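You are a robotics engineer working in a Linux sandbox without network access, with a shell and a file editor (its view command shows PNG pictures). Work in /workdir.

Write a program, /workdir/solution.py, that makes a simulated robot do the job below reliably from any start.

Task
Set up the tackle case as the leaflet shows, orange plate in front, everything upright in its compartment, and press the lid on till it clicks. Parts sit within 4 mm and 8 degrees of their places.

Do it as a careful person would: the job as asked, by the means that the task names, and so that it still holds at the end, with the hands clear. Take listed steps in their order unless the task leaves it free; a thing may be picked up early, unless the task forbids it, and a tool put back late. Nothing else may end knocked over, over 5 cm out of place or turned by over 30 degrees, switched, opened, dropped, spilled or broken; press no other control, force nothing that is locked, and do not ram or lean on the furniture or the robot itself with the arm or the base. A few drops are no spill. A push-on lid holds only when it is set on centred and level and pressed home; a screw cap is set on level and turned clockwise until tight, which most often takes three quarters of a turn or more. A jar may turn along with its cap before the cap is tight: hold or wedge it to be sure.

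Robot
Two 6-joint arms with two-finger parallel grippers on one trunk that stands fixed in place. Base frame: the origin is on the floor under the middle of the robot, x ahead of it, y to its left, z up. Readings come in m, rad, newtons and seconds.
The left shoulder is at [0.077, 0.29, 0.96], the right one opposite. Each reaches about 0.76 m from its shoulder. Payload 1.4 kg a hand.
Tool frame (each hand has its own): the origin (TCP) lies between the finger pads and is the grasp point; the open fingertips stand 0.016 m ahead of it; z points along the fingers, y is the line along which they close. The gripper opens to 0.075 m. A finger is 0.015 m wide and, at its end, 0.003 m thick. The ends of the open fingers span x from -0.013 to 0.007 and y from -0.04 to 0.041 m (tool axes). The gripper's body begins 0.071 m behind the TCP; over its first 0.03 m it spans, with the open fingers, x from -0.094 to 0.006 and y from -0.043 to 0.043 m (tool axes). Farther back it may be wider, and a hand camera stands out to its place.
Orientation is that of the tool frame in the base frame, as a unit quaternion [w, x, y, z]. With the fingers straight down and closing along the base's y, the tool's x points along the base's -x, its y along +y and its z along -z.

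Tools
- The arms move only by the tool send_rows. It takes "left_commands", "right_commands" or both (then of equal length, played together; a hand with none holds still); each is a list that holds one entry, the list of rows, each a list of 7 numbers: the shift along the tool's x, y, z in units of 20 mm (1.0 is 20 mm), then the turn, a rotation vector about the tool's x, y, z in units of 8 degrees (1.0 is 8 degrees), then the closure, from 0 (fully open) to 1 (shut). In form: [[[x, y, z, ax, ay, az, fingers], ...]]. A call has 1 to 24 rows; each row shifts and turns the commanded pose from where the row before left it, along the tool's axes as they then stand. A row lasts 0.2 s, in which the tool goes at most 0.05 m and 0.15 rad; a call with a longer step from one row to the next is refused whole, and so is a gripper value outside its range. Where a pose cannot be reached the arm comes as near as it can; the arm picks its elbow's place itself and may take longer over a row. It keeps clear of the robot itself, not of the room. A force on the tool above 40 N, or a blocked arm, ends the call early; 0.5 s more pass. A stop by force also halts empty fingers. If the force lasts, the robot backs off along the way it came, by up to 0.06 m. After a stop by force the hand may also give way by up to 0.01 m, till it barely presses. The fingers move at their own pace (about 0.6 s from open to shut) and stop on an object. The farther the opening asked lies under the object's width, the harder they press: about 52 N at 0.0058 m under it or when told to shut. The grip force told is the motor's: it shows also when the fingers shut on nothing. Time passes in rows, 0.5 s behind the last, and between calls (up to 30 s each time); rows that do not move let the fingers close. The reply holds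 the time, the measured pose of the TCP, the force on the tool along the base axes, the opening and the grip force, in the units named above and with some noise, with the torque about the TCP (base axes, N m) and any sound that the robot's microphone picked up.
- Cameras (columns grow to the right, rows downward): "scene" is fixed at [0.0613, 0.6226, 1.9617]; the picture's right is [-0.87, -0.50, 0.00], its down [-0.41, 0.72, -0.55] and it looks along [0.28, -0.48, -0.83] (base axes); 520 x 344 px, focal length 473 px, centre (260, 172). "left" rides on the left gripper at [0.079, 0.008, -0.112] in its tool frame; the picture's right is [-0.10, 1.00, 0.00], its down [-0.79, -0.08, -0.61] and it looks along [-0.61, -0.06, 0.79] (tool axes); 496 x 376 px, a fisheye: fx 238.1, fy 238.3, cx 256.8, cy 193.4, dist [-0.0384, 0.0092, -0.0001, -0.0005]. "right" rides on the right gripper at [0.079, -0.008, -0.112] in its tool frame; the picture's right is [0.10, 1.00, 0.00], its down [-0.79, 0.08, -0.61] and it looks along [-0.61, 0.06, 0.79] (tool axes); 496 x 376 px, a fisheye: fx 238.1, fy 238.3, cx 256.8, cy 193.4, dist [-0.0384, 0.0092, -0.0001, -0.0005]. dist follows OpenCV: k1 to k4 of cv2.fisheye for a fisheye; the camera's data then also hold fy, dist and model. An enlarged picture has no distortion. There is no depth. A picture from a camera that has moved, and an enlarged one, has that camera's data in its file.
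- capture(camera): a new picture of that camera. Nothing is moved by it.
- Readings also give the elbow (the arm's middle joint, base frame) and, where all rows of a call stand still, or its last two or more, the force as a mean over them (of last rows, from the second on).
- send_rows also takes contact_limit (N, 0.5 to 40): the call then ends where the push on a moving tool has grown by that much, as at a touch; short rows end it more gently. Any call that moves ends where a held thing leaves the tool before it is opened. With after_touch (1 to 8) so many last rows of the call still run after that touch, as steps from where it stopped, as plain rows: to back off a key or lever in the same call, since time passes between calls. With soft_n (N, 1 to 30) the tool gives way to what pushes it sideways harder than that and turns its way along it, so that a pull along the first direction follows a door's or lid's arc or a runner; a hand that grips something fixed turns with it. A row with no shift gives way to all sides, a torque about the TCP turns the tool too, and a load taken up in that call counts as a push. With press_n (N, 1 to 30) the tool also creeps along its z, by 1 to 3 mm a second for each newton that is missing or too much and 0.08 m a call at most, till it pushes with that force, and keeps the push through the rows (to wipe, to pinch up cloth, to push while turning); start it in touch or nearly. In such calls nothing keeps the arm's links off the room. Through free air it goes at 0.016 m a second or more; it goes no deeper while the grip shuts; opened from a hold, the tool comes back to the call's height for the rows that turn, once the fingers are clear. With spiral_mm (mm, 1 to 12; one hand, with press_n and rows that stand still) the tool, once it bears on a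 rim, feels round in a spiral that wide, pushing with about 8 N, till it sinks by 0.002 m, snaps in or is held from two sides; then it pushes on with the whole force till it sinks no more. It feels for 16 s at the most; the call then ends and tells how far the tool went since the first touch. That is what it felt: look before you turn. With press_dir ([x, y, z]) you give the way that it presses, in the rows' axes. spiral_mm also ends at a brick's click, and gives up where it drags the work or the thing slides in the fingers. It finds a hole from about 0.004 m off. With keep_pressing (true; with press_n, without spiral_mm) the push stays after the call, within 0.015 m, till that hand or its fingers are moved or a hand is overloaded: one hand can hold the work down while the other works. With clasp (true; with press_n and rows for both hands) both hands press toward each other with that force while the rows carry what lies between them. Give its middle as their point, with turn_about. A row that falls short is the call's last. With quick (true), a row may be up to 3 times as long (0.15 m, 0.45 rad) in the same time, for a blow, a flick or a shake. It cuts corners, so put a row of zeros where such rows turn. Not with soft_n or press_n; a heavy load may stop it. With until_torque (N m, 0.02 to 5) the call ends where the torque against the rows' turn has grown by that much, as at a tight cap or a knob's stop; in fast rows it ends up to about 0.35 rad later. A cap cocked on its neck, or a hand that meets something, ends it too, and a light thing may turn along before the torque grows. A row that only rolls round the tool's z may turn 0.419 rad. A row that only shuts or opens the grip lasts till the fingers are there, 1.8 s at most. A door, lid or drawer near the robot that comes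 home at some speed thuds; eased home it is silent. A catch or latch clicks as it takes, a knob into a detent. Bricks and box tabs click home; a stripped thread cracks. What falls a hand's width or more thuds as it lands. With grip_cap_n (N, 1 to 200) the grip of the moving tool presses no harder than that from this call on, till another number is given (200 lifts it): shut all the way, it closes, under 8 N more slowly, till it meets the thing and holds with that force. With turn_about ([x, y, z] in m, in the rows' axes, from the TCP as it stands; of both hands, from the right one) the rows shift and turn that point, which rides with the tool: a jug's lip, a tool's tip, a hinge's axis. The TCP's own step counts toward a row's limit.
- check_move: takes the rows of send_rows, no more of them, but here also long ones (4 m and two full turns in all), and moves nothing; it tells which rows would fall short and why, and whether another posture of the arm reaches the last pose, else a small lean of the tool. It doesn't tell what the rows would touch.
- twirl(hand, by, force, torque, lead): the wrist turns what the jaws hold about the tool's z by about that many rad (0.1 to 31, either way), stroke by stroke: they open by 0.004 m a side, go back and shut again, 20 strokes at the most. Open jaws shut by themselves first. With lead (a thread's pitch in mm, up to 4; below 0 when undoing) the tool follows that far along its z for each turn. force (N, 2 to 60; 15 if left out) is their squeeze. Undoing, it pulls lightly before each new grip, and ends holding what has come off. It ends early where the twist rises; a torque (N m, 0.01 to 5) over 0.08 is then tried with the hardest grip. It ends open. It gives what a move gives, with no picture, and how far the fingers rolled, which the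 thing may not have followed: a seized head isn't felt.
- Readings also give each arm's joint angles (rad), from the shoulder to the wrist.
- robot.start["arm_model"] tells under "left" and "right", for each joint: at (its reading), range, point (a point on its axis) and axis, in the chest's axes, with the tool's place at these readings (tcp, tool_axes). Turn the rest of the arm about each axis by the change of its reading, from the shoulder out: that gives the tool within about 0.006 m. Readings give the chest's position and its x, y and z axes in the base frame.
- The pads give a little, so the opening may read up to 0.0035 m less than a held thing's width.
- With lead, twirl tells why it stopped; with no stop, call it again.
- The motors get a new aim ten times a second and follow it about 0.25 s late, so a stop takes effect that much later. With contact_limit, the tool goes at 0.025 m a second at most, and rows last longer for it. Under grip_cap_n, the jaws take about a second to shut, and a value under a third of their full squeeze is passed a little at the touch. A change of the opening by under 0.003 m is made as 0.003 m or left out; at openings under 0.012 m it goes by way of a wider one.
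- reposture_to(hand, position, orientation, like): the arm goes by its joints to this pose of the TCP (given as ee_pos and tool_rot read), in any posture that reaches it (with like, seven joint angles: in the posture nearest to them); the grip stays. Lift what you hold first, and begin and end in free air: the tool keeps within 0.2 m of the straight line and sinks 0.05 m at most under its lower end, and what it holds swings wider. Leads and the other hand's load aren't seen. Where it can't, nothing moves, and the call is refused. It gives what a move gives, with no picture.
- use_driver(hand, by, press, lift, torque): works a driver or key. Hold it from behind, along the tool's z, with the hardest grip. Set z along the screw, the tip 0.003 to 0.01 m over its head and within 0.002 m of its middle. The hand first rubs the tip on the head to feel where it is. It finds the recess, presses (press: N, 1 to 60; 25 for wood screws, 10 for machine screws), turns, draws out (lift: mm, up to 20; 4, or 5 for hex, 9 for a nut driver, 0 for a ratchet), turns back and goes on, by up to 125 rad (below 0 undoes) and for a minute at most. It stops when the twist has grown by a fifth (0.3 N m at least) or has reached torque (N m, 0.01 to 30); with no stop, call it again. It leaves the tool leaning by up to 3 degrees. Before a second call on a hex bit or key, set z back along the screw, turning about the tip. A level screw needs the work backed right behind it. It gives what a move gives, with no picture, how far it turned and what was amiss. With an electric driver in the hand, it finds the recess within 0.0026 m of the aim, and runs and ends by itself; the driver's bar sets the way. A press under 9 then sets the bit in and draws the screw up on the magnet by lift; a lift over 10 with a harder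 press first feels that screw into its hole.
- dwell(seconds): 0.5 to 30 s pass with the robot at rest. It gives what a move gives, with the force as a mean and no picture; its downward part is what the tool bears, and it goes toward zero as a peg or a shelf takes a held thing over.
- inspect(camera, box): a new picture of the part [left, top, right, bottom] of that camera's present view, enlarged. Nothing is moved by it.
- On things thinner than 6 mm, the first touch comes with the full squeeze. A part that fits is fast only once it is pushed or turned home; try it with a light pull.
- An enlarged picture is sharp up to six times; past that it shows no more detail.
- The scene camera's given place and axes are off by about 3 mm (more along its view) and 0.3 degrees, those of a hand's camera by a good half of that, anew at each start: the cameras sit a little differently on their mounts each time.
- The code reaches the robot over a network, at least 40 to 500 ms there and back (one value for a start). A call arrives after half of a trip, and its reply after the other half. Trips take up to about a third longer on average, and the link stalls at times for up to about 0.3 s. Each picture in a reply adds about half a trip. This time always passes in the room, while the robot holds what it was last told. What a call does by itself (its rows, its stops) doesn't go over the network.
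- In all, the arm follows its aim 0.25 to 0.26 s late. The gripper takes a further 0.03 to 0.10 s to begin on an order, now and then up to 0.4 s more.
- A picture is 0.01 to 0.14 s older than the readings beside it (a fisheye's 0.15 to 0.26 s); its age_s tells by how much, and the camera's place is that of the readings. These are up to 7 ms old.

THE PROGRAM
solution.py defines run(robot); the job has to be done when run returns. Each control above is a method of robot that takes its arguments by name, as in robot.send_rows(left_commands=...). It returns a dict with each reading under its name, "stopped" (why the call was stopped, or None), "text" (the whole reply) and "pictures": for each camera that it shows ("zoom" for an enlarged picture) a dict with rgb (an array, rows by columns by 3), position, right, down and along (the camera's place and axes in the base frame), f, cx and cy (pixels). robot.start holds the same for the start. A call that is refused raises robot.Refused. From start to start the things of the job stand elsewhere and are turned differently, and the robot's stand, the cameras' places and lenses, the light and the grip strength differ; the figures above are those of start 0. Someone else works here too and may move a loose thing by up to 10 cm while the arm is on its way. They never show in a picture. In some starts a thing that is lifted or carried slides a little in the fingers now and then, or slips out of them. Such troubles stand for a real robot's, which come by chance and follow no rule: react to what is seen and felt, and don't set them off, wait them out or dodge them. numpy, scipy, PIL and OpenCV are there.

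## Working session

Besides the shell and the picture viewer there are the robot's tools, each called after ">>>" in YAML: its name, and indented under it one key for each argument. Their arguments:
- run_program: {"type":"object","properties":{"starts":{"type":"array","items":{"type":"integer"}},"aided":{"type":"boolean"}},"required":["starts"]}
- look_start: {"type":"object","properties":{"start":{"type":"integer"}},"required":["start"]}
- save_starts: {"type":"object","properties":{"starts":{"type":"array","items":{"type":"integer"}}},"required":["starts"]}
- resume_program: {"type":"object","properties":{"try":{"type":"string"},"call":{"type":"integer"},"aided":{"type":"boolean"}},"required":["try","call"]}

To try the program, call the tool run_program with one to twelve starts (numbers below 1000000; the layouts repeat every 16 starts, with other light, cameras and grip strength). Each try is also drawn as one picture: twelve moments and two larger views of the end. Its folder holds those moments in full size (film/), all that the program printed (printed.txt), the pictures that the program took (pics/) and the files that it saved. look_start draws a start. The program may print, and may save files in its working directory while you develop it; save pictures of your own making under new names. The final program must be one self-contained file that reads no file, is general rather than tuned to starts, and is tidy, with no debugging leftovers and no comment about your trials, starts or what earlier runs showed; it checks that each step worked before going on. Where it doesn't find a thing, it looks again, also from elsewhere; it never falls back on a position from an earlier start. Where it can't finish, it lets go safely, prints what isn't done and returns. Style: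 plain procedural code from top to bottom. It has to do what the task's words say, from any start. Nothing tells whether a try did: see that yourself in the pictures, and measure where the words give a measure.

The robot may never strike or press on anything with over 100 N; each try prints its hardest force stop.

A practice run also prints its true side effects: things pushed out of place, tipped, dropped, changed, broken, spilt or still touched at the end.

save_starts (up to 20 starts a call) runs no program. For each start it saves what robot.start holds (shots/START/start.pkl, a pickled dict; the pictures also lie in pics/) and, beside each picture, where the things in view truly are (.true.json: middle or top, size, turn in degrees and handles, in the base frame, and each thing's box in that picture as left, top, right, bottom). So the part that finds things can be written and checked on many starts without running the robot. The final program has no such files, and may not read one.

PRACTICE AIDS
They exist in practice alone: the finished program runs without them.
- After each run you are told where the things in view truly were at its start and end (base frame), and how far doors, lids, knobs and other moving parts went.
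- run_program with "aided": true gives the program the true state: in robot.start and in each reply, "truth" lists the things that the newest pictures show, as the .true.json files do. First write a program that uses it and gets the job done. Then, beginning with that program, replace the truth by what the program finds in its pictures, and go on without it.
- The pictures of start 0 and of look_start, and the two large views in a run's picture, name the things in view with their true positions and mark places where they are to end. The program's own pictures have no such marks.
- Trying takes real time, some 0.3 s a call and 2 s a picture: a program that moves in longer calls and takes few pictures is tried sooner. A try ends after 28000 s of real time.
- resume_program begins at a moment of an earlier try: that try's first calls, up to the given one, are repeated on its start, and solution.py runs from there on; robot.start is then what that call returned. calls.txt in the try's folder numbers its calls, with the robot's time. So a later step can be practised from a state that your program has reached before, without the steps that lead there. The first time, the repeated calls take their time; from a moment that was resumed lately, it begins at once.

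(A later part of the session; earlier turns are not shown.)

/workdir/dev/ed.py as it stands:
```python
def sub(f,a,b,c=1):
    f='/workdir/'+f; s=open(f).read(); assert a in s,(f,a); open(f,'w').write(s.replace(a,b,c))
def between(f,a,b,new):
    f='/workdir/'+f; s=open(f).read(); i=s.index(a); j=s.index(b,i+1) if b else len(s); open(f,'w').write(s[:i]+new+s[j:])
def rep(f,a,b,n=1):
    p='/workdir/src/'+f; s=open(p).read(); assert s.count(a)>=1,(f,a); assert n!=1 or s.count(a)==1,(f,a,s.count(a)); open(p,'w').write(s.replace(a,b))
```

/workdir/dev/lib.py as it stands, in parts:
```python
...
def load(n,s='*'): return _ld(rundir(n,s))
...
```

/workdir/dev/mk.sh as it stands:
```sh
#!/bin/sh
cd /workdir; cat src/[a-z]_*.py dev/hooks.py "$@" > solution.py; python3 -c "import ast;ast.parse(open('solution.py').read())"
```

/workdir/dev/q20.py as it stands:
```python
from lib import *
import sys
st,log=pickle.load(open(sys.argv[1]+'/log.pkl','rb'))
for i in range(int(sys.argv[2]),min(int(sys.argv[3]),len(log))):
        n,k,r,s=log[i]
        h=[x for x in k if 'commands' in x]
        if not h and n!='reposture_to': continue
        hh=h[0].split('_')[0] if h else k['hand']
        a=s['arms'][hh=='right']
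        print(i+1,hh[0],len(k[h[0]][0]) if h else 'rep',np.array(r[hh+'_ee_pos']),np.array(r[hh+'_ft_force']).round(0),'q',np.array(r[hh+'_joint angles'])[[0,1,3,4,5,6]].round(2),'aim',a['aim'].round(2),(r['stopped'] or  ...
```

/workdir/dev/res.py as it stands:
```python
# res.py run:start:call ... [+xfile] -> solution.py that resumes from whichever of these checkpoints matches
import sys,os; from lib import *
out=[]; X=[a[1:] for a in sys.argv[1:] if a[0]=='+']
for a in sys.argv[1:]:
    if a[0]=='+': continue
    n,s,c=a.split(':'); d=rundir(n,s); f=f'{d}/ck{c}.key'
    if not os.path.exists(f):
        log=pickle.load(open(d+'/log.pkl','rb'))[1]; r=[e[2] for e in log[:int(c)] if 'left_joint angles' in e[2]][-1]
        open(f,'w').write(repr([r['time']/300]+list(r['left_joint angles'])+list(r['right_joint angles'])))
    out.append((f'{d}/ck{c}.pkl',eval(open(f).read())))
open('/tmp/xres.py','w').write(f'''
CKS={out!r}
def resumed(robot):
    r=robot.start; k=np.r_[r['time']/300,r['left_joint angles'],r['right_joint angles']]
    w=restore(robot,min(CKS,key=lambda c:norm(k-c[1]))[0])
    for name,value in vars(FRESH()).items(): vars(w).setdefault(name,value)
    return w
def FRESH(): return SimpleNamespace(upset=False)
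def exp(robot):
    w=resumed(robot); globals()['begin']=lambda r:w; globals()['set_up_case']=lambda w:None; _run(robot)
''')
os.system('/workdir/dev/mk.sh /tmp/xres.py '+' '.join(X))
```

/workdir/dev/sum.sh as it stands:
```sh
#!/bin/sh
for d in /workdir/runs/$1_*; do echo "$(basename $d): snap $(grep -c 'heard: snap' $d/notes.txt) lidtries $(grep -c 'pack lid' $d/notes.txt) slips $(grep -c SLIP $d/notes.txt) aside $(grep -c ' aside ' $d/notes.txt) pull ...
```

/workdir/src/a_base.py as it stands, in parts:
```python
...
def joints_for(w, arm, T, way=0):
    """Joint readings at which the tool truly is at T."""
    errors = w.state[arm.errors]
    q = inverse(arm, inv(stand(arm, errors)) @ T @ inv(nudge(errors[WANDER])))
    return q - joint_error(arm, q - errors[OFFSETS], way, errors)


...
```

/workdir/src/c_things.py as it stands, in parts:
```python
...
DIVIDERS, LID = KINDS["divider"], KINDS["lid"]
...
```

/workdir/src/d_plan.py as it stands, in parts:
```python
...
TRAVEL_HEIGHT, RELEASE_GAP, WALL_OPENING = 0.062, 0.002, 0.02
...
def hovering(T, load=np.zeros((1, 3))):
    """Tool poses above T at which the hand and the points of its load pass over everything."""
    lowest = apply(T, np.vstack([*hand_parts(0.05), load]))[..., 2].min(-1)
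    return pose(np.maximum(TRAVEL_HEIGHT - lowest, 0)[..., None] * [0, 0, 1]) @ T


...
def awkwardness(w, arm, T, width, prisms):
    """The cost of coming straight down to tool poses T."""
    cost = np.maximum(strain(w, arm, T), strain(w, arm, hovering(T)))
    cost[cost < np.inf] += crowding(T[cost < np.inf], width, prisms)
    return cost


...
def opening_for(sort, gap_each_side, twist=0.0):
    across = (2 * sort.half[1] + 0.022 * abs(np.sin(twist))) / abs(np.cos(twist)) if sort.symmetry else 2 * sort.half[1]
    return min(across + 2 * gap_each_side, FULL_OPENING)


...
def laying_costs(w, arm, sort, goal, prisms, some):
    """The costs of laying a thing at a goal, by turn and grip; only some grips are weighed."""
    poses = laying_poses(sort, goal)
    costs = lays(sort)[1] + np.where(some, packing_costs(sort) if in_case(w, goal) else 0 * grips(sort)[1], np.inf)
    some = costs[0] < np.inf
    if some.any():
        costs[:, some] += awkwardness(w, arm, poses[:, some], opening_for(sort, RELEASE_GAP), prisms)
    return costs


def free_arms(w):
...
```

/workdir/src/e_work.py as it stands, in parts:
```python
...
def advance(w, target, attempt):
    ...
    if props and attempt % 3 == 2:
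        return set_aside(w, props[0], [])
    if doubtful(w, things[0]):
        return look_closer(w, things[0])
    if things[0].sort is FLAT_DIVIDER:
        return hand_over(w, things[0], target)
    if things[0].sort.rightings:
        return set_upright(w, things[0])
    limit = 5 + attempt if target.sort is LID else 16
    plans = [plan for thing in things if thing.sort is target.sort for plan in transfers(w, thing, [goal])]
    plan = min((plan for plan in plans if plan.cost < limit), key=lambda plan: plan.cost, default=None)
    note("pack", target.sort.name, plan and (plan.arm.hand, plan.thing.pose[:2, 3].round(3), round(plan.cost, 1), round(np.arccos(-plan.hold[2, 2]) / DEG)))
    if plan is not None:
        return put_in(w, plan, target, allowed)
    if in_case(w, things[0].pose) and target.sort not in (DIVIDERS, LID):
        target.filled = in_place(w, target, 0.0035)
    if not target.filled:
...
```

```bash
cd /workdir; dev/sum.sh 071; ls runs/071_start177 | grep -v '^ck'; ls runs/071_start177/film; grep -n -B6 -A6 'STOP' runs/071_start177/notes.txt | cut -c1-170; grep -c again runs/071*/notes.txt
```

```text
071_start170: snap 1 lidtries 2 slips 2 aside 6 pull 0 packs 20 stops 2 moved 0 heard:       1 heard: snap 
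071_start171: snap 1 lidtries 1 slips 0 aside 4 pull 0 packs 18 stops 0 moved 0 heard:       1 heard: snap 
071_start172: snap 1 lidtries 1 slips 0 aside 7 pull 0 packs 21 stops 0 moved 0 heard:       1 heard: snap 
071_start173: snap 1 lidtries 1 slips 0 aside 7 pull 0 packs 19 stops 0 moved 0 heard:       1 heard: snap 
071_start174: snap 1 lidtries 1 slips 0 aside 7 pull 0 packs 20 stops 0 moved 0 heard:       1 heard: snap 
071_start175: snap 1 lidtries 1 slips 1 aside 5 pull 0 packs 20 stops 1 moved 0 heard:       1 heard: snap 
071_start176: snap 1 lidtries 1 slips 0 aside 3 pull 0 packs 19 stops 0 moved 0 heard:       1 heard: snap 
071_start177: snap 1 lidtries 1 slips 1 aside 5 pull 0 packs 18 stops 2 moved 0 heard:       1 heard: snap 
071_start178: snap 1 lidtries 1 slips 0 aside 8 pull 0 packs 22 stops 0 moved 0 heard:       1 heard: snap 
calls.txt
film
film.png
log.pkl
notes.txt
pics
printed.txt
solution.py
00_0s.png
01_64s.png
02_97s.png
03_186s.png
04_297s.png
05_458s.png
06_627s.png
07_859s.png
08_1064s.png
09_1322s.png
10_1545s.png
11_1845s.png
42-173 measure 0.9 0.85 0.98
43-176 measure 0.98 0.84 0.98
44-179 sunk [-0.3 -0.4  0.4  2.7 -0.9 -3.6]
45-180 width 0.0206
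46-185 measure 0.99 0.62 0.97
47-185 grip [-0.2  0.1  0.  -0.6  0.9 -2.9]
48:185 STOP stopped in row 5 (left hand): the held thing left the tool; the commanded pose is now the measured one
49-186 SLIP [0.393 0.526 0.06 ]
50-193 stroke left [-0.03   0.037] 11 11
51-208 up 0.02 [ -4.8   0.2 -16.7]
52-210 case [0.439 0.05  0.007]
53-210 stroke left [-0.03  -0.033] 11 11
54-221 up 0.02 [ -0.6  -1.3 -14.7]
--
169-515 pack green pot ('right', array([ 0.389, -0.524]), np.float64(8.3), 35)
170-519 measure 0.98 1 1
171-522 measure 0.95 1 1
172-525 sunk [-0.8 -0.2  0.6  2.7 -1.1  0.2]
173-526 width 0.0378
174-534 measure 0.49 0.68 0.01
175:534 STOP stopped in row 2 (right hand): the force on the tool passed its limit at 40 N (the readings are from after the stop); the commanded pose is now the measured 
176-539 laid [  2.1   2.2  10.1  12.5 -10.3  -0.7]
177-542 up 0.047 [-13.   -0.3 -18.8]
178-550 measure 0.86 1 0.98
179-550 in place green pot [ 3.2 -0.7  0.3 -0.   0.  -0. ] None
180-553 measure 0.89 0.95 0.97
181-553 in place green pot [ 3.3 -0.7  0.4 -0.   0.  -0. ] None
runs/071_start170/notes.txt:5
runs/071_start171/notes.txt:4
runs/071_start172/notes.txt:1
runs/071_start173/notes.txt:3
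runs/071_start174/notes.txt:0
runs/071_start175/notes.txt:2
runs/071_start176/notes.txt:3
runs/071_start177/notes.txt:4
runs/071_start178/notes.txt:3
```

```bash
cd /workdir/dev; python3 q20.py ../runs/071_start177 514 545; sed -n 160,215p ../runs/071_start177/notes.txt | cut -c1-140; cat sh2.py
```

```text
516 r 14 [ 0.4   -0.536  0.834] [ 2. -2. -1.] q [-0.67  0.33  2.18 -0.03  1.34 -0.3 ] aim [-0.68  0.32  2.19 -0.04 -0.24 -0.31]  
517 r 2 [ 0.4   -0.536  0.834] [-0. -0. -0.] q [-0.67  0.33  2.18 -0.03  1.34 -0.3 ] aim [-0.67  0.33  2.18 -0.03 -0.23 -0.3 ]  
520 r 6 [ 0.399 -0.535  0.809] [0. 0. 1.] q [-0.67  0.39  2.21 -0.13  1.34 -0.3 ] aim [-0.67  0.41  2.21 -0.13 -0.23 -0.3 ]  
521 r 3 [ 0.398 -0.533  0.801] [-3.  1.  0.] q [-0.66  0.42  2.21 -0.14  1.34 -0.3 ] aim [-0.67  0.43  2.21 -0.15 -0.23 -0.3 ]  
523 r 2 [ 0.401 -0.534  0.796] [-0. -0.  2.] q [-0.66  0.44  2.22 -0.18  1.34 -0.3 ] aim [-0.66  0.45  2.22 -0.18 -0.23 -0.3 ]  
524 r 3 [ 0.4   -0.534  0.786] [ 0. -0.  1.] q [-0.66  0.47  2.22 -0.21  1.34 -0.3 ] aim [-0.66  0.48  2.23 -0.22 -0.23 -0.3 ]  
525 r 3 [ 0.4   -0.536  0.779] [ 1. -0.  1.] q [-0.67  0.49  2.23 -0.24  1.34 -0.3 ] aim [-0.67  0.5   2.24 -0.25 -0.23 -0.3 ]  
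526 r 4 [ 0.399 -0.536  0.779] [-1.  1.  2.] q [-0.67  0.49  2.23 -0.24  1.34 -0.3 ] aim [-0.67  0.5   2.24 -0.25 -0.23 -0.3 ]  
527 r 9 [ 0.402 -0.534  0.84 ] [ 0. -0. -3.] q [-0.66  0.32  2.16 -0.    1.35 -0.3 ] aim [-0.66  0.3   2.16  0.   -0.22 -0.29]  
528 r 19 [0.43  0.001 0.842] [-3. -4. -1.] q [0.77 0.57 1.72 0.34 2.   0.8 ] aim [0.97 1.27 0.44 0.96 0.47 0.93]  
529 r 18 [0.447 0.183 0.86 ] [-5. -8.  1.] q [0.96 1.25 0.43 0.94 2.04 0.93] aim [0.97 1.27 0.44 0.96 0.47 0.93]  
531 r 22 [ 0.478 -0.068  0.994] [-4. -3. -2.] q [0.49 0.69 0.84 1.24 1.56 0.1 ] aim [ 0.49  0.69  0.84  1.24 -0.01  0.09]  
533 r 18 [0.451 0.189 0.872] [-3. -6.  3.] q [0.97 1.26 0.38 0.94 2.04 0.92] aim [0.97 1.27 0.44 0.96 0.47 0.93]  
535 r 8 [0.436 0.166 0.818] [ 5.  7. -1.] q [0.96 1.28 0.48 0.96 2.04 0.92] aim [0.97 1.26 0.56 0.87 0.45 0.93] stopped in r 
536 r 5 [0.441 0.179 0.803] [ 6.  8. -1.] q [0.97 1.28 0.57 0.82 2.04 0.93] aim [0.97 1.28 0.59 0.81 0.45 0.93]  
537 r 3 [0.439 0.177 0.793] [ 6.  9. -1.] q [0.97 1.26 0.64 0.77 2.04 0.93] aim [0.97 1.28 0.62 0.79 0.46 0.93]  
538 r 2 [0.441 0.177 0.798] [-6. -8.  1.] q [0.97 1.25 0.66 0.75 2.04 0.92] aim [0.97 1.28 0.65 0.75 0.46 0.93]  
539 r 3 [0.444 0.178 0.797] [1. 3. 1.] q [0.96 1.25 0.65 0.74 2.04 0.92] aim [0.96 1.29 0.64 0.76 0.46 0.92]  
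540 r 2 [0.444 0.176 0.793] [-2. -3.  0.] q [0.96 1.25 0.67 0.73 2.03 0.92] aim [0.96 1.29 0.64 0.76 0.46 0.92]  
541 r 3 [0.444 0.175 0.805] [ 6.  8. -0.] q [0.96 1.22 0.68 0.74 2.04 0.92] aim [0.96 1.22 0.68 0.76 0.46 0.92]  
542 r 3 [0.444 0.175 0.816] [-2. -5. -2.] q [0.96 1.2  0.68 0.76 2.04 0.92] aim [0.96 1.22 0.65 0.79 0.46 0.92]  
543 r 5 [0.444 0.173 0.846] [-1. -2. -2.] q [0.96 1.16 0.64 0.83 2.03 0.92] aim [0.96 1.18 0.61 0.84 0.46 0.91]  
544 r rep [0.444 0.174 0.845] [0. 2. 1.] q [0.96 1.17 0.64 0.83 2.03 0.92] aim [0.96 1.16 0.64 0.83 0.46 0.92]  
545 r 18 [ 0.359 -0.218  0.934] [ 3.  2. -0.] q [0.32 0.03 1.98 0.83 1.78 0.44] aim [-0.47 -0.02  1.83  1.08 -0.07 -0.25]  
490 measure 0.99 0.54 0.8
490 grip [ 3.3  0.  -0.3  0.7  0.4 -6.9]
496 laid [ 1.5 -0.9  3.1 -5.5 -6.1 -6.7]
500 laid [ 0.3 -0.6  1.7 -4.5  1.5  0.3]
503 up 0.03 [-10.4   2.4 -15.4]
510 measure 0.97 0.87 0.88
510 in place teal lure [ 2.   0.9 -0.6  0.  -0.  11. ] None
510 CK 510
515 closer [('green pot', np.float64(1.0))]
515 pack green pot ('right', array([ 0.389, -0.524]), np.float64(8.3), 35)
519 measure 0.98 1 1
522 measure 0.95 1 1
525 sunk [-0.8 -0.2  0.6  2.7 -1.1  0.2]
526 width 0.0378
534 measure 0.49 0.68 0.01
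534 STOP stopped in row 2 (right hand): the force on the tool passed its limit at 40 N (the readings are from after the stop); the commanded
539 laid [  2.1   2.2  10.1  12.5 -10.3  -0.7]
542 up 0.047 [-13.   -0.3 -18.8]
550 measure 0.86 1 0.98
550 in place green pot [ 3.2 -0.7  0.3 -0.   0.  -0. ] None
553 measure 0.89 0.95 0.97
553 in place green pot [ 3.3 -0.7  0.4 -0.   0.  -0. ] None
560 closer [('green pot at 180, 0', np.float64(1.0))]
560 right green pot at 180, 0 [0.441 0.152] 0 None
560 right green pot at 180, 0 [0.441 0.152] 0 ('left', array([0.381, 0.565]), np.float64(3.2), 42)
565 measure 0.86 0.45 0.99
568 measure 0.94 0.36 0.2
571 again [ -4.1  -0.8  -0.4   6.4 -15.6  -3.9]
573 again [ -4.3  -1.3  -1.3   7.4 -15.   -2.8]
575 again [ -2.9  -0.5  -0.4   2.1 -11.4  -3. ]
577 sunk [-3.  -0.6 -0.6  2.6 -9.7 -2.6]
578 width 0.0376
583 measure 0.83 0.73 0.85
583 grip [-6.3  0.  -2.3  0.5  0.9 -0.5]
589 laid [ 0.4  0.3  1.6  0.1 -4.   1.5]
592 up 0.057 [  1.7   0.  -26.9]
598 closer [('green pot at 85, 0', np.float64(0.89))]
598 right green pot at 85, 0 [0.39  0.551] -47 ('left', array([0.376, 0.569]), np.float64(3.7), 50)
603 measure 0.96 1 1
606 measure 0.9 1 1
609 sunk [  0.6   2.7   1.1 -10.5  -3.4  10.9]
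610 width 0.038
616 measure 1 0.64 1
616 grip [-2.7 -0.  -0.1  0.  -0.2  4.6]
622 laid [ 1.4  0.2  2.5  3.2 -4.9  0.2]
625 up 0.057 [  0.1   1.7 -27.3]
631 closer [('green pot', np.float64(0.94))]
631 pack green pot ('left', array([0.392, 0.556]), np.float64(1.2), 15)
635 measure 0.97 1 1
638 measure 0.94 1 1
641 sunk [ 0.6  1.   0.1 -4.1 -0.7 -4.8]
642 width 0.0378
647 measure 1 0.7 0.88
647 grip [ 0.7 -0.1  0.1 -1.4  2.3 -0.4]
653 laid [-1.2  0.1  0.3  1.6  6.  -2.3]
656 up 0.047 [ -4.7  -0.1 -17.6]
from lib import *
# sh2.py run scale cols start:idx[r] ...
n,scale,cols=sys.argv[1],float(sys.argv[2]),int(sys.argv[3]); ims=[]; L=[]; C={}
for arg in sys.argv[4:]:
    s,a=arg.split(':')
    if s not in C: C[s]=load(n,s)
    st,log=C[s]; P=pics(log)
    i=max(p for p in P if p<int(a.rstrip('r'))); w,v=view_at(st,log[i]); im=bgr(v)
    if not a.endswith('r'):
        items=[(t.sort,t.pose) for t in w.things]+[(x.held.sort,tool_pose(w,x)@x.held.pose) for x in w.arms if x.held]
        for sort,T in items:
            for _,shape in sort.parts:
                if apply(inv(v.pose),apply(T,shape))[:,2].min()>.02: dots(im,outline(v,apply(T,shape))[1],(0,255,0))
        dots(im,project(v,apply(case_pose(w),rim_points()[0])),(0,0,255))
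    ims.append(im); L.append(f'{s}:{i+1}')
mont(ims,cols,scale,labels=L)
```

```bash
cd /workdir/dev; python3 sh2.py 71 0.62 4 177:519r 177:534r 177:550r 177:559r 177:565r 177:597r 177:630r 177:662r
```

```text
(no output)
```

View /workdir/v/a.png

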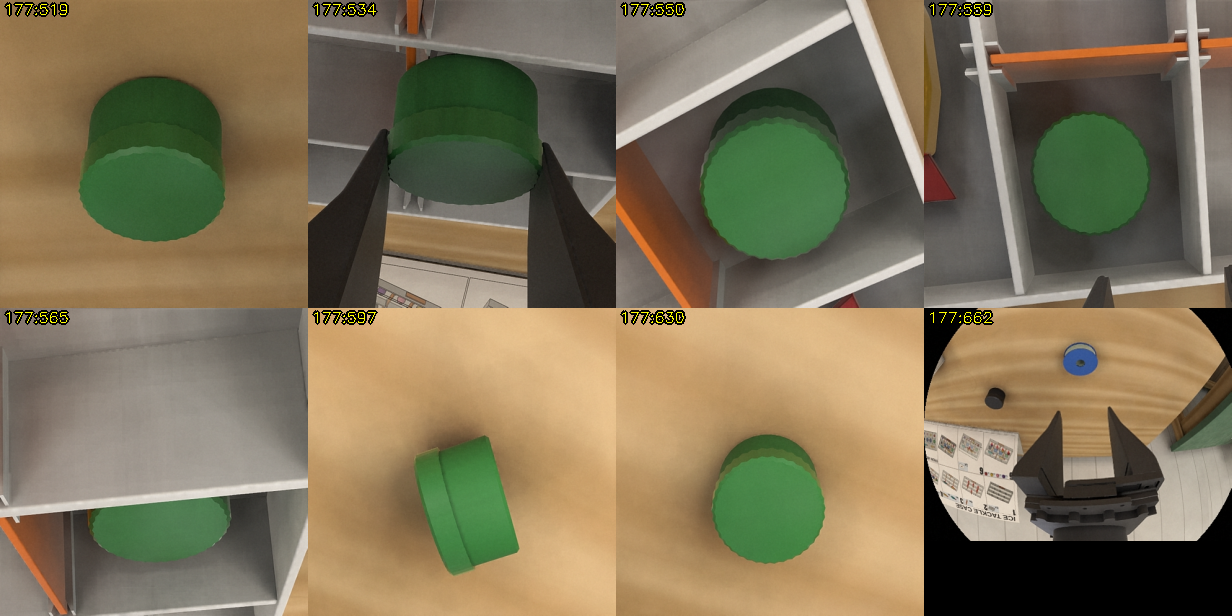

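```bash
cd /workdir; sed -n 175,370p src/c_things.py
```

```text
    prior, start = np.diag(1 / (np.array(spread) + 1e-5) ** 2), T
    for reach, fine in ((first, False), (0.6 * first, False), (3.5 * last, True), (last, True), (last, True)):
        steps = np.linspace(-reach, reach, 49)
        drop, J, in_view = edge_profiles(w, view, parts, T, steps, fine)
        if fine and reach > last:
            root = np.minimum(spread, np.repeat([0.0015, 0.06], 3))
            T = T @ nudge(root * consensus(w, np.minimum(drop, 0.6), reach, J * root))
            continue
        peak = np.argmax(drop * (1 - 0.5 * (steps / reach) ** 2), 1)
        weight = drop ** 2 * (np.abs(steps - steps[peak][:, None]) <= max(reach / 12, 1)) + 1e-9
        miss, trust = weight @ steps / weight.sum(1), np.clip(drop[np.arange(len(J)), peak] / 0.4, 0, 1) ** 2
        step = np.zeros(6)
        for _ in range(4):
            weight = trust / (1 + ((miss - J @ step) / (0.3 * reach)) ** 2) / (0.6 * reach) ** 2
            step = np.linalg.solve(J.T @ (J * weight[:, None]) + prior,
                                   J.T @ (weight * miss) - prior @ offset(inv(start) @ T))
        T = T @ nudge(step)
    agrees = (np.abs(miss - J @ step) < 0.6 + 0.0003 * scale) & (trust > 0.2)
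    return T, agrees.sum() / max(len(agrees), 1), in_view


def blob_shape(moments):
    """Middle and covariance of a patch of pixels."""
    area = moments["m00"] + 1e-9
    spread = np.array([[moments["mu20"], moments["mu11"]], [moments["mu11"], moments["mu02"]]]) / area
    return np.array([moments["m10"], moments["m01"]]) / area, spread + 0.5 * np.eye(2)


def guess_poses(view, sort, shape, middle, spread, level):
    """Poses of a thing whose main part, of that shape, would make such a patch; the likeliest first."""
    point = on_level(view, middle, level + (shape[:, 2].min() + shape[:, 2].max()) / 2)
    guesses = []
    for yaw in np.arange(0, sort.symmetry or 0.01, 7.5 * DEG):
        T = flat(*(point - about(2, yaw) @ shape.mean(0))[:2], yaw, level)
        model = blob_shape(cv2.moments(project(view, silhouette(view, apply(T, shape))).astype(np.float32)))
        guesses.append((norm(np.log(np.linalg.eigvals(inv(model[1]) @ spread).real)), yaw, T))
    guesses.sort(key=lambda guess: guess[0])
    opposite = [guess for guess in guesses if abs(wrap(guess[1] - guesses[0][1])) > 150 * DEG]
    chosen = guesses[:1] + opposite[:1]
    if sort.rightings and not sort.upright.symmetry:
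        chosen = sorted(guesses, key=lambda guess: guess[1])[::6]
    return [T for unlike, _, T in chosen if unlike < 1.2]


def filled(w, view, parts, T):
    """The least share of a part's visible inside that has the part's colour."""
    shares = []
    for colour, shape in parts:
        ring = outline(view, apply(T, shape))[0]
        inside = np.linspace(ring, ring.mean(0), 6)[1:-1].reshape(-1, 3)
        uv, seen = project(view, inside)[:, None], in_sight(w, view, parts, T, shape, inside)
        shares.append(np.mean(sample(tint(view, colour), uv)[seen] > 0) if seen.any() else 0.5)
    return min(shares[0], 0.4 + min(shares))


def in_case(w, T, margin=0.0):
    return bool((np.abs((inv(case_pose(w)) @ T)[:3, 3]) < np.r_[CASE_HALF + margin, 0.08]).all())


def loose(w, sort):
    return [thing for thing in w.things if thing.sort.upright is sort]


def small_parts(w):
    return [thing for thing in w.things if thing.sort not in (DIVIDERS, LID)]


def within(sort, T, point, margin):
    return bool((np.abs(apply(inv(T), point[None])[0, :2]) < sort.half + margin).all())


def share_of(view, colour, points):
    """The share of the visible points that has a colour; nan if most are hidden."""
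    uv = project(view, points)[:, None]
    seen = sample(view.blind, uv) == 0
    return np.mean(sample(tint(view, colour), uv)[seen] > 0) if seen.mean() > 0.5 else np.nan


def near_enough(view, point):
    return norm(point - view.pose[:3, 3]) < 2.6 * view.pose[2, 3] + 0.05


def lid_poses(view, middle):
    """The pose of the lid, if the orange patch at that pixel is its handle: the clear plate greys the wood around."""
    poses = flat(*on_level(view, middle, HANDLE[:, 2].mean())[:2], np.arange(0, 180, 5) * DEG)
    points = footprint(LID_HALF - 0.01, LID_TOP)
    shares = np.nan_to_num([share_of(view, "grey", apply(T, points[np.abs(points[:, 1]) > 0.03])) for T in poses])
    return [poses[ndimage.uniform_filter1d(shares, 5, mode="wrap").argmax()]] if shares.max() > 0.6 else []


def patches(w, view, colour):
    """The middle and the spread of each patch of a colour that lies over the table, near enough to make out."""
    mask = ((tint(view, colour) > 0) & (view.blind == 0)).astype(np.uint8)
    if colour == "orange" and not all(each.filled for each in w.places[:6]):
        known = [PLATE] + [apply(each.pose, DIVIDER) for each in w.places[:6] if each.filled]
        mask &= 1 - cover(view, [apply(case_pose(w), points) for points in known], int(view.lens["f"] / 80))
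    _, labels, boxes, _ = cv2.connectedComponentsWithStats(mask)
    for label in np.flatnonzero(boxes[1:, 4] > 20) + 1:
        hull = cv2.convexHull(np.argwhere(labels == label)[:, ::-1].astype(np.float32) + 0.5)
        middle, spread = blob_shape(cv2.moments(hull))
        point = on_level(view, middle, 0.015)
        if w.edge < point[0] < 0.86 and abs(point[1]) < 0.8 and near_enough(view, point):
            yield middle, spread


def sighting(sort, T, doubt=0.0, merit=1.0):
    """A loose thing: the doubt is about its pose, the merit is how well the picture matched its sort."""
    return SimpleNamespace(sort=sort, pose=T, doubt=doubt, merit=merit)


def sightings(w, view, sort, parts, guesses, least):
    """Those guesses of a thing's pose that the picture bears out, refined."""
    found = []
    for T in guesses:
        T, agrees, in_view = fit_outline(w, view, parts, T, leeway(sort, T, 0.005 if sort is LID else 0.003))
        merit = agrees * filled(w, view, parts, T)
        if agrees > 0.6 and in_view > 0.45 and merit > least:
            distance = norm(T[:3, 3] - view.pose[:3, 3])
            doubt = (distance / (agrees * in_view)) ** 2 / (view.pose[2, 3] * view.lens["f"])
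            found.append(sighting(sort, T, doubt, merit))
    return found


def spot(w, view, sort):
    """Sightings of things of a sort that stand on the table or in the case. Once anything has fallen, also of those
    that lie; and of the lid on the packed case."""
    parts = [("orange", RACKED_DIVIDER)] if sort is DIVIDERS else sort.parts
    colour, shape = parts[0]
    least, found = 0.72 if colour == "black" else 0.42, []
    for middle, spread in patches(w, view, colour):
        point, higher = pose(on_level(view, middle, 0.015)), on_level(view, middle, HANDLE[:, 2].mean())
        if sort is DIVIDERS and any(within(LID, lid.pose, higher, 0.012) for lid in loose(w, LID)):
            continue
        guesses = guess_poses(view, sort, shape, middle, spread, CASE_FLOOR if in_case(w, point) else sort.level)
        if colour == "orange":
            lids = lid_poses(view, middle)
            guesses = [] if in_case(w, point, 0.025) else lids if sort is LID else [] if lids else guesses
        here = sightings(w, view, sort, parts, guesses, least)
        if sort is LID and not here and in_case(w, point, 0.15) and all(each.filled for each in w.places[:-1]):
            level = RIM - 0.002 if in_case(w, pose(on_level(view, middle, 0.06))) else 0.025
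            here = sightings(w, view, sort, parts[:1], guess_poses(view, sort, shape, middle, spread, level), 0.7)
        if w.upset and not (view.lens.get("model") == "fisheye" and any(seen.merit > 0.8 for seen in here)):
            racked = any(within(DIVIDERS, cell, point[:3, 3], 0.018) for cell in w.rack)
            levels = [CASE_FLOOR, RIM][:1 + (sort is DIVIDERS)] if in_case(w, point) else [RACK_TOP * racked]
            for lying, level in product([each for each in FALLEN if each.upright is sort], levels):
                guesses = guess_poses(view, lying, lying.parts[0][1], middle, spread, level)
                here += sightings(w, view, lying, lying.parts, guesses, max(least, 0.55))
        found += sorted(here, key=lambda seen: -seen.merit)[:1]
    return found


def leeway(sort, T, shift):
    """The spread of a thing within about that much of T: level, unless something holds it up."""
    turn = shift * (sort.symmetry > 0) * (80 if sort.rightings else 30)
    return [shift, shift, 0.008, 0.1, 0.1, turn] if T[2, 3] > sort.level + 0.008 else [shift, shift, 0.001, 0, 0, turn]


def overlap(a, b):
    return within(a.sort, a.pose, b.pose[:3, 3], 0.008) or within(b.sort, b.pose, a.pose[:3, 3], 0.008)


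def weight_of(seen):
    """How well a sighting explains its spot: a thing of two colours counts double."""
    return seen.merit * len(seen.sort.upright.parts)


def notice(w, view):
    """Brings the list of loose things up to date with a picture."""
    w.things = [thing for thing in w.things if not (near_enough(view, thing.pose[:3, 3]) and share_of(
        view, "wood", apply(thing.pose, footprint(0.6 * thing.sort.half, thing.sort.height / 3))) > 0.8)]
    settled = [sighting(each.sort, case_pose(w) @ each.pose) for each in w.places if each.filled]
    waiting = {each.sort.name for each in w.places if not each.filled}
    found = [seen for sort in KINDS.values() if sort.name in waiting for seen in spot(w, view, sort)]
    for seen in sorted(found, key=weight_of, reverse=True):
        if any(overlap(seen, other) for other in settled):
            continue
        settled.append(seen)
        known = next((thing for thing in w.things if overlap(seen, thing)), None)
        if known is None:
            w.things.append(seen)
        elif seen.doubt < known.doubt:
            if seen.sort.upright is known.sort.upright or weight_of(seen) > weight_of(known):
                vars(known).update(vars(seen))
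    handles = [thing for thing in w.things if thing.sort is LID]
    w.things = [thing for thing in w.things if thing.sort.upright.name in waiting
                and not (thing.sort is DIVIDERS and any(overlap(thing, lid) for lid in handles))]
    racked = [thing.pose for thing in w.things if thing.sort is DIVIDERS]
    for T in racked:
        in_a_row = sum(norm(gap(T, other)[:2]) < 0.05 for other in racked) > 1
        if in_a_row and not any(within(DIVIDERS, cell, T[:3, 3], 0.018) for cell in w.rack):
            w.rack.append(T)
```

```bash
cd /workdir/dev; cat > q31.py <<'E'
import glob,re,pickle,sys,numpy as np
out=[]
for d in sorted(sum((glob.glob(f'/workdir/runs/{n}_*') for n in sys.argv[1:]),[])):
    log=pickle.load(open(d+'/log.pkl','rb'))[1]; cur=None
    for l in open(d+'/notes.txt').read().split('\n'):
        m=re.match(r"(\d+) pack (.*?) \('(\w+)', array\((.*?)\), np.float64\((.*?)\), (\d+)\)",l)
        if m: cur=m.groups()
        elif re.match(r'\d+ (pack|aside|right) ',l): cur=None
        m=re.match(r'(\d+) (grip|watched) ',l) or re.match(r'(\d+) STOP.*force',l)
        if m and cur:
            i=int(m.group(1))-1; q=log[i][3]['arms'][cur[2]=='right']['q']
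            out.append((round(q[2],2),d.split('/')[-1],cur[0],cur[1],cur[2],cur[4],cur[5])); cur=None
out.sort()
for o in out[:28]: print(*o)
print(len(out)); c=np.array([float(o[5]) for o in out]); print(np.percentile(c,[50,75,90,95,99]))
print(sorted([(float(o[5]),o[3],o[0]) for o in out])[-15:])
E
python3 q31.py 059 067 070 071
```

```text
0.37 071_start177 515 green pot right 8.3 35
0.38 067_start158 518 teal lure left 10.9 15
0.45 070_start167 899 lid right 6.1 30
0.64 059_start153 395 gold lure left 4.4 35
0.64 071_start173 563 green pot right 1.8 20
0.65 059_start148 478 spool right 2.9 20
0.65 070_start164 417 teal lure left 13.1 30
0.67 059_start148 648 black pot left 1.6 20
0.67 067_start156 733 black pot left 3.3 30
0.68 067_start157 541 green pot right 1.7 20
0.68 067_start160 356 gold lure left 6.3 15
0.68 071_start172 636 black pot left 3.3 30
0.69 070_start164 619 black pot left 2.2 25
0.71 070_start169 507 teal lure left 3.1 30
0.71 071_start176 379 gold lure left 5.8 15
0.72 059_start147 727 purple weight left 3.8 25
0.72 067_start160 691 purple weight left 0.6 20
0.72 067_start161 517 teal lure left 2.7 25
0.73 070_start163 715 purple weight left 2.4 25
0.73 071_start176 683 purple weight left 0.6 20
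0.75 071_start175 614 black pot left 1.4 20
0.76 070_start166 842 purple weight left 2.3 25
0.76 071_start173 659 black pot left 2.0 25
0.77 070_start164 482 spool right 2.2 20
0.77 070_start164 816 lid right 2.8 20
0.77 070_start166 479 gold lure right 3.6 20
0.77 071_start174 515 teal lure left 2.4 20
0.78 059_start147 401 gold lure left 1.9 20
553
[0.5  1.9  2.8  4.04 8.3 ]
[(4.9, 'teal lure', np.float64(1.24)), (5.0, 'teal lure', np.float64(1.24)), (5.1, 'teal lure', np.float64(0.85)), (5.7, 'teal lure', np.float64(1.37)), (5.8, 'gold lure', np.float64(0.71)), (5.8, 'teal lure', np.float64(1.36)), (6.1, 'lid', np.float64(0.45)), (6.3, 'gold lure', np.float64(0.68)), (8.3, 'green pot', np.float64(0.37)), (8.3, 'teal lure', np.float64(1.47)), (10.6, 'gold lure', np.float64(1.07)), (10.9, 'teal lure', np.float64(0.38)), (13.1, 'teal lure', np.float64(0.65)), (14.1, 'teal lure', np.float64(1.32)), (14.8, 'teal lure', np.float64(0.85))]
```

```bash
cd /workdir/dev; python3 - <<'E'
from ed import *
rep('d_plan.py','''    """The costs of laying a thing at a goal, by turn and grip; only some grips are weighed."""''',
'''    """The costs of laying a thing at a goal, by turn and grip; only some grips are weighed. A stretched arm
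    aims badly, so a small part is rather passed on to the other one."""''')
rep('d_plan.py','''        costs[:, some] += awkwardness(w, arm, poses[:, some], opening_for(sort, RELEASE_GAP), prisms)
''','''        costs[:, some] += awkwardness(w, arm, poses[:, some], opening_for(sort, RELEASE_GAP), prisms)
        stretch = np.maximum(0.62 - joints_for(w, arm, hovering(poses[:, some]))[..., 2], 0)
        costs[:, some] += 100 * stretch * (sort not in (DIVIDERS, LID))
''')
rep('e_work.py','limit = 5 + attempt if target.sort is LID else 16','limit = attempt + (5 if target.sort is LID else 16)')
rep('c_things.py','found += sorted(here, key=lambda seen: -seen.merit)[:1]','found += sorted(here, key=lambda seen: 0.08 * bool(seen.sort.rightings) - seen.merit)[:1]')
E
grep -h 'closer' ../runs/04[4-9]*/notes.txt ../runs/0[5-7]*/notes.txt | grep ' at ' | cut -c1-120 | sed 's/np.float64//g' | awk '{$1=""; print}' | sort | uniq -c | sort -k3 | head -50; python3 res.py 71:177:510 +dev/x_one.py; cat x_one.py
```

```text
      1  closer [('black pot at 85', (1.0))]
      1  closer [('black pot at 85, 0', (0.87))]
      1  closer [('divider at 90, 90', (0.61))]
      2  closer [('divider at 90, 90', (0.63))]
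      1  closer [('divider at 90, 90', (0.67)), ('divider at 90, 90', (0.56))]
      2  closer [('divider at 90, 90', (0.67))]
      1  closer [('divider at 90, 90', (0.69))]
      1  closer [('divider at 90, 90', (0.72))]
      2  closer [('divider at 90, 90', (0.73))]
      2  closer [('divider at 90, 90', (0.74))]
      1  closer [('divider at 90, 90', (0.87)), ('divider at 90, 90', (0.67))]
      1  closer [('divider at 90, 90', (0.87))]
      1  closer [('divider at 90, 90', (0.92))]
      1  closer [('divider at 90, 90', (0.93)), ('divider at 90, 90', (0.72))]
      1  closer [('divider at 90, 90', (0.93)), ('divider at 90, 90', (0.75))]
      1  closer [('divider at 90, 90', (0.93)), ('divider at 90, 90', (0.83))]
      1  closer [('divider at 90, 90', (0.93)), ('divider at 90, 90', (0.85)), ('divider at 90, 90', np.fl
      1  closer [('divider at 90, 90', (0.93)), ('divider at 90, 90', (0.85))]
      1  closer [('divider at 90, 90', (0.93)), ('divider at 90, 90', (0.9)), ('divider at 90, 90', np.flo
      4  closer [('divider at 90, 90', (0.93))]
      1  closer [('divider at 90, 90', (0.95)), ('divider', (0.53)), ('divider at 90, 90', (0.8
      2  closer [('divider at 90, 90', (0.95)), ('divider', (0.53))]
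      4  closer [('divider at 90, 90', (0.95))]
      2  closer [('divider at 90, 90', (0.97))]
     18  closer [('divider at 90, 90', (1.0))]
      1  closer [('gold lure at 90, 0', (0.9))]
      1  closer [('green pot at 180, 0', (0.92))]
      1  closer [('green pot at 180, 0', (1.0))]
      1  closer [('green pot at 85, 0', (0.87))]
      1  closer [('green pot at 85, 0', (0.89))]
      2  closer [('pink weight at 116, 0', (0.81))]
      1  closer [('pink weight at 116, 0', (0.82))]
      1  closer [('pink weight at 116, 0', (0.83))]
      4  closer [('pink weight at 116, 0', (0.84))]
      9  closer [('pink weight at 116, 0', (0.85))]
      2  closer [('pink weight at 116, 0', (0.86))]
      1  closer [('pink weight at 116, 0', (0.87))]
      1  closer [('pink weight at 116, 0', (0.91))]
      1  closer [('purple weight at 116, 0', (0.74))]
      1  closer [('red bobber at 84', (0.45))]
      2  closer [('red bobber at 84', (0.48))]
      2  closer [('red bobber at 84', (0.49))]
      1  closer [('red bobber at 84', (0.5))]
      1  closer [('red bobber at 84, 0', (0.99))]
      1  closer [('teal lure at 90, 0', (0.82))]
      1  closer [('yellow bobber at 84, 0', (1.0))]
_pack=pack
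def pack(w,t):
    _pack(w,t); raise Unfinished('test over')
```

```bash
cd /workdir/dev; python3 - <<'E'
from ed import *
rep('c_things.py','found += sorted(here, key=lambda seen: 0.08 * bool(seen.sort.rightings) - seen.merit)[:1]','found += sorted(here, key=credit, reverse=True)[:1]')
rep('c_things.py','''def spot(w, view, sort):
''','''def credit(seen):
    """How far a sighting is believed. From above, an upside-down pot looks like an upright one, which is likelier."""
    return seen.merit - (0.08 if seen.sort.rightings and not seen.sort.symmetry else 0)


def spot(w, view, sort):
''')
E
python3 res.py 71:177:510 +dev/x_one.py
```

```text
(no output)
```

>>> resume_program:
  try: "runs/071_start177"
  call: 510

```text
start 177: the program ran to its end; ended at 1097 s after 70 calls; force stops 0; side effects: none; picture: runs/072_start177/film.png
truly, at the start (base frame, m): tackle case middle [0.56, 0.048, 0.761], turned -99.0 degrees; divider middle [0.351, -0.227, 0.766], turned -81.0 degrees; divider middle [0.357, -0.262, 0.766], turned -81.0 degrees; divider middle [0.362, -0.298, 0.766], turned -81.0 degrees; divider middle [0.368, -0.333, 0.766], turned -81.0 degrees; divider middle [0.374, -0.369, 0.766], turned -81.0 degrees; divider middle [0.38, -0.404, 0.766], turned -81.0 degrees; gold jigging lure middle [0.557, 0.316, 0.748], turned -128.0 degrees; teal jigging lure middle [0.362, 0.104, 0.748], turned 16.0 degrees; green bait pot middle [0.365, -0.073, 0.752], turned 54.0 degrees; blue line spool middle [0.581, 0.429, 0.749], turned -115.0 degrees; blue line spool middle [0.343, 0.032, 0.749], turned -170.0 degrees; black bait pot middle [0.656, 0.272, 0.752], turned -35.0 degrees; red bobber middle [0.387, 0.167, 0.757], turned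 -113.0 degrees; yellow bobber middle [0.337, 0.284, 0.757], turned -26.0 degrees; pink depth weight middle [0.413, 0.027, 0.755], turned 9.0 degrees
truly, at the end (base frame, m): tackle case middle [0.455, 0.052, 0.761], turned -90.0 degrees; divider middle [0.455, -0.017, 0.762], turned -90.0 degrees; divider middle [0.395, 0.052, 0.762], turned -90.0 degrees; divider middle [0.394, -0.016, 0.762], turned -91.0 degrees; divider middle [0.395, 0.121, 0.762], turned -90.0 degrees; divider middle [0.456, 0.12, 0.762], turned -90.0 degrees; divider middle [0.517, 0.052, 0.762], turned -90.0 degrees; gold jigging lure middle [0.517, 0.12, 0.752], turned -90.0 degrees; teal jigging lure middle [0.517, -0.02, 0.752], turned -90.0 degrees; green bait pot middle [0.456, 0.155, 0.756], turned -26.0 degrees; blue line spool middle [0.581, 0.429, 0.749], turned -115.0 degrees; blue line spool middle [0.438, -0.162, 0.749], turned 159.0 degrees; black bait pot middle [0.656, 0.272, 0.752], turned -35.0 degrees; red bobber middle [0.407, 0.348, 0.757], turned -82.0 degrees; yellow bobber middle [0.337, 0.284, 0.757], turned -26.0 degrees; pink depth weight middle [0.411, 0.439, 0.755], turned 55.0 degrees
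Stopped: test over. Not in place: spool, spool, black pot, red bobber, yellow bobber, pink weight, purple weight, lid
```

```bash
cd /workdir; dev/mk.sh; python3 dev/final.py /workdir/dev/final_candidate.py
```

```text
(no output)
```

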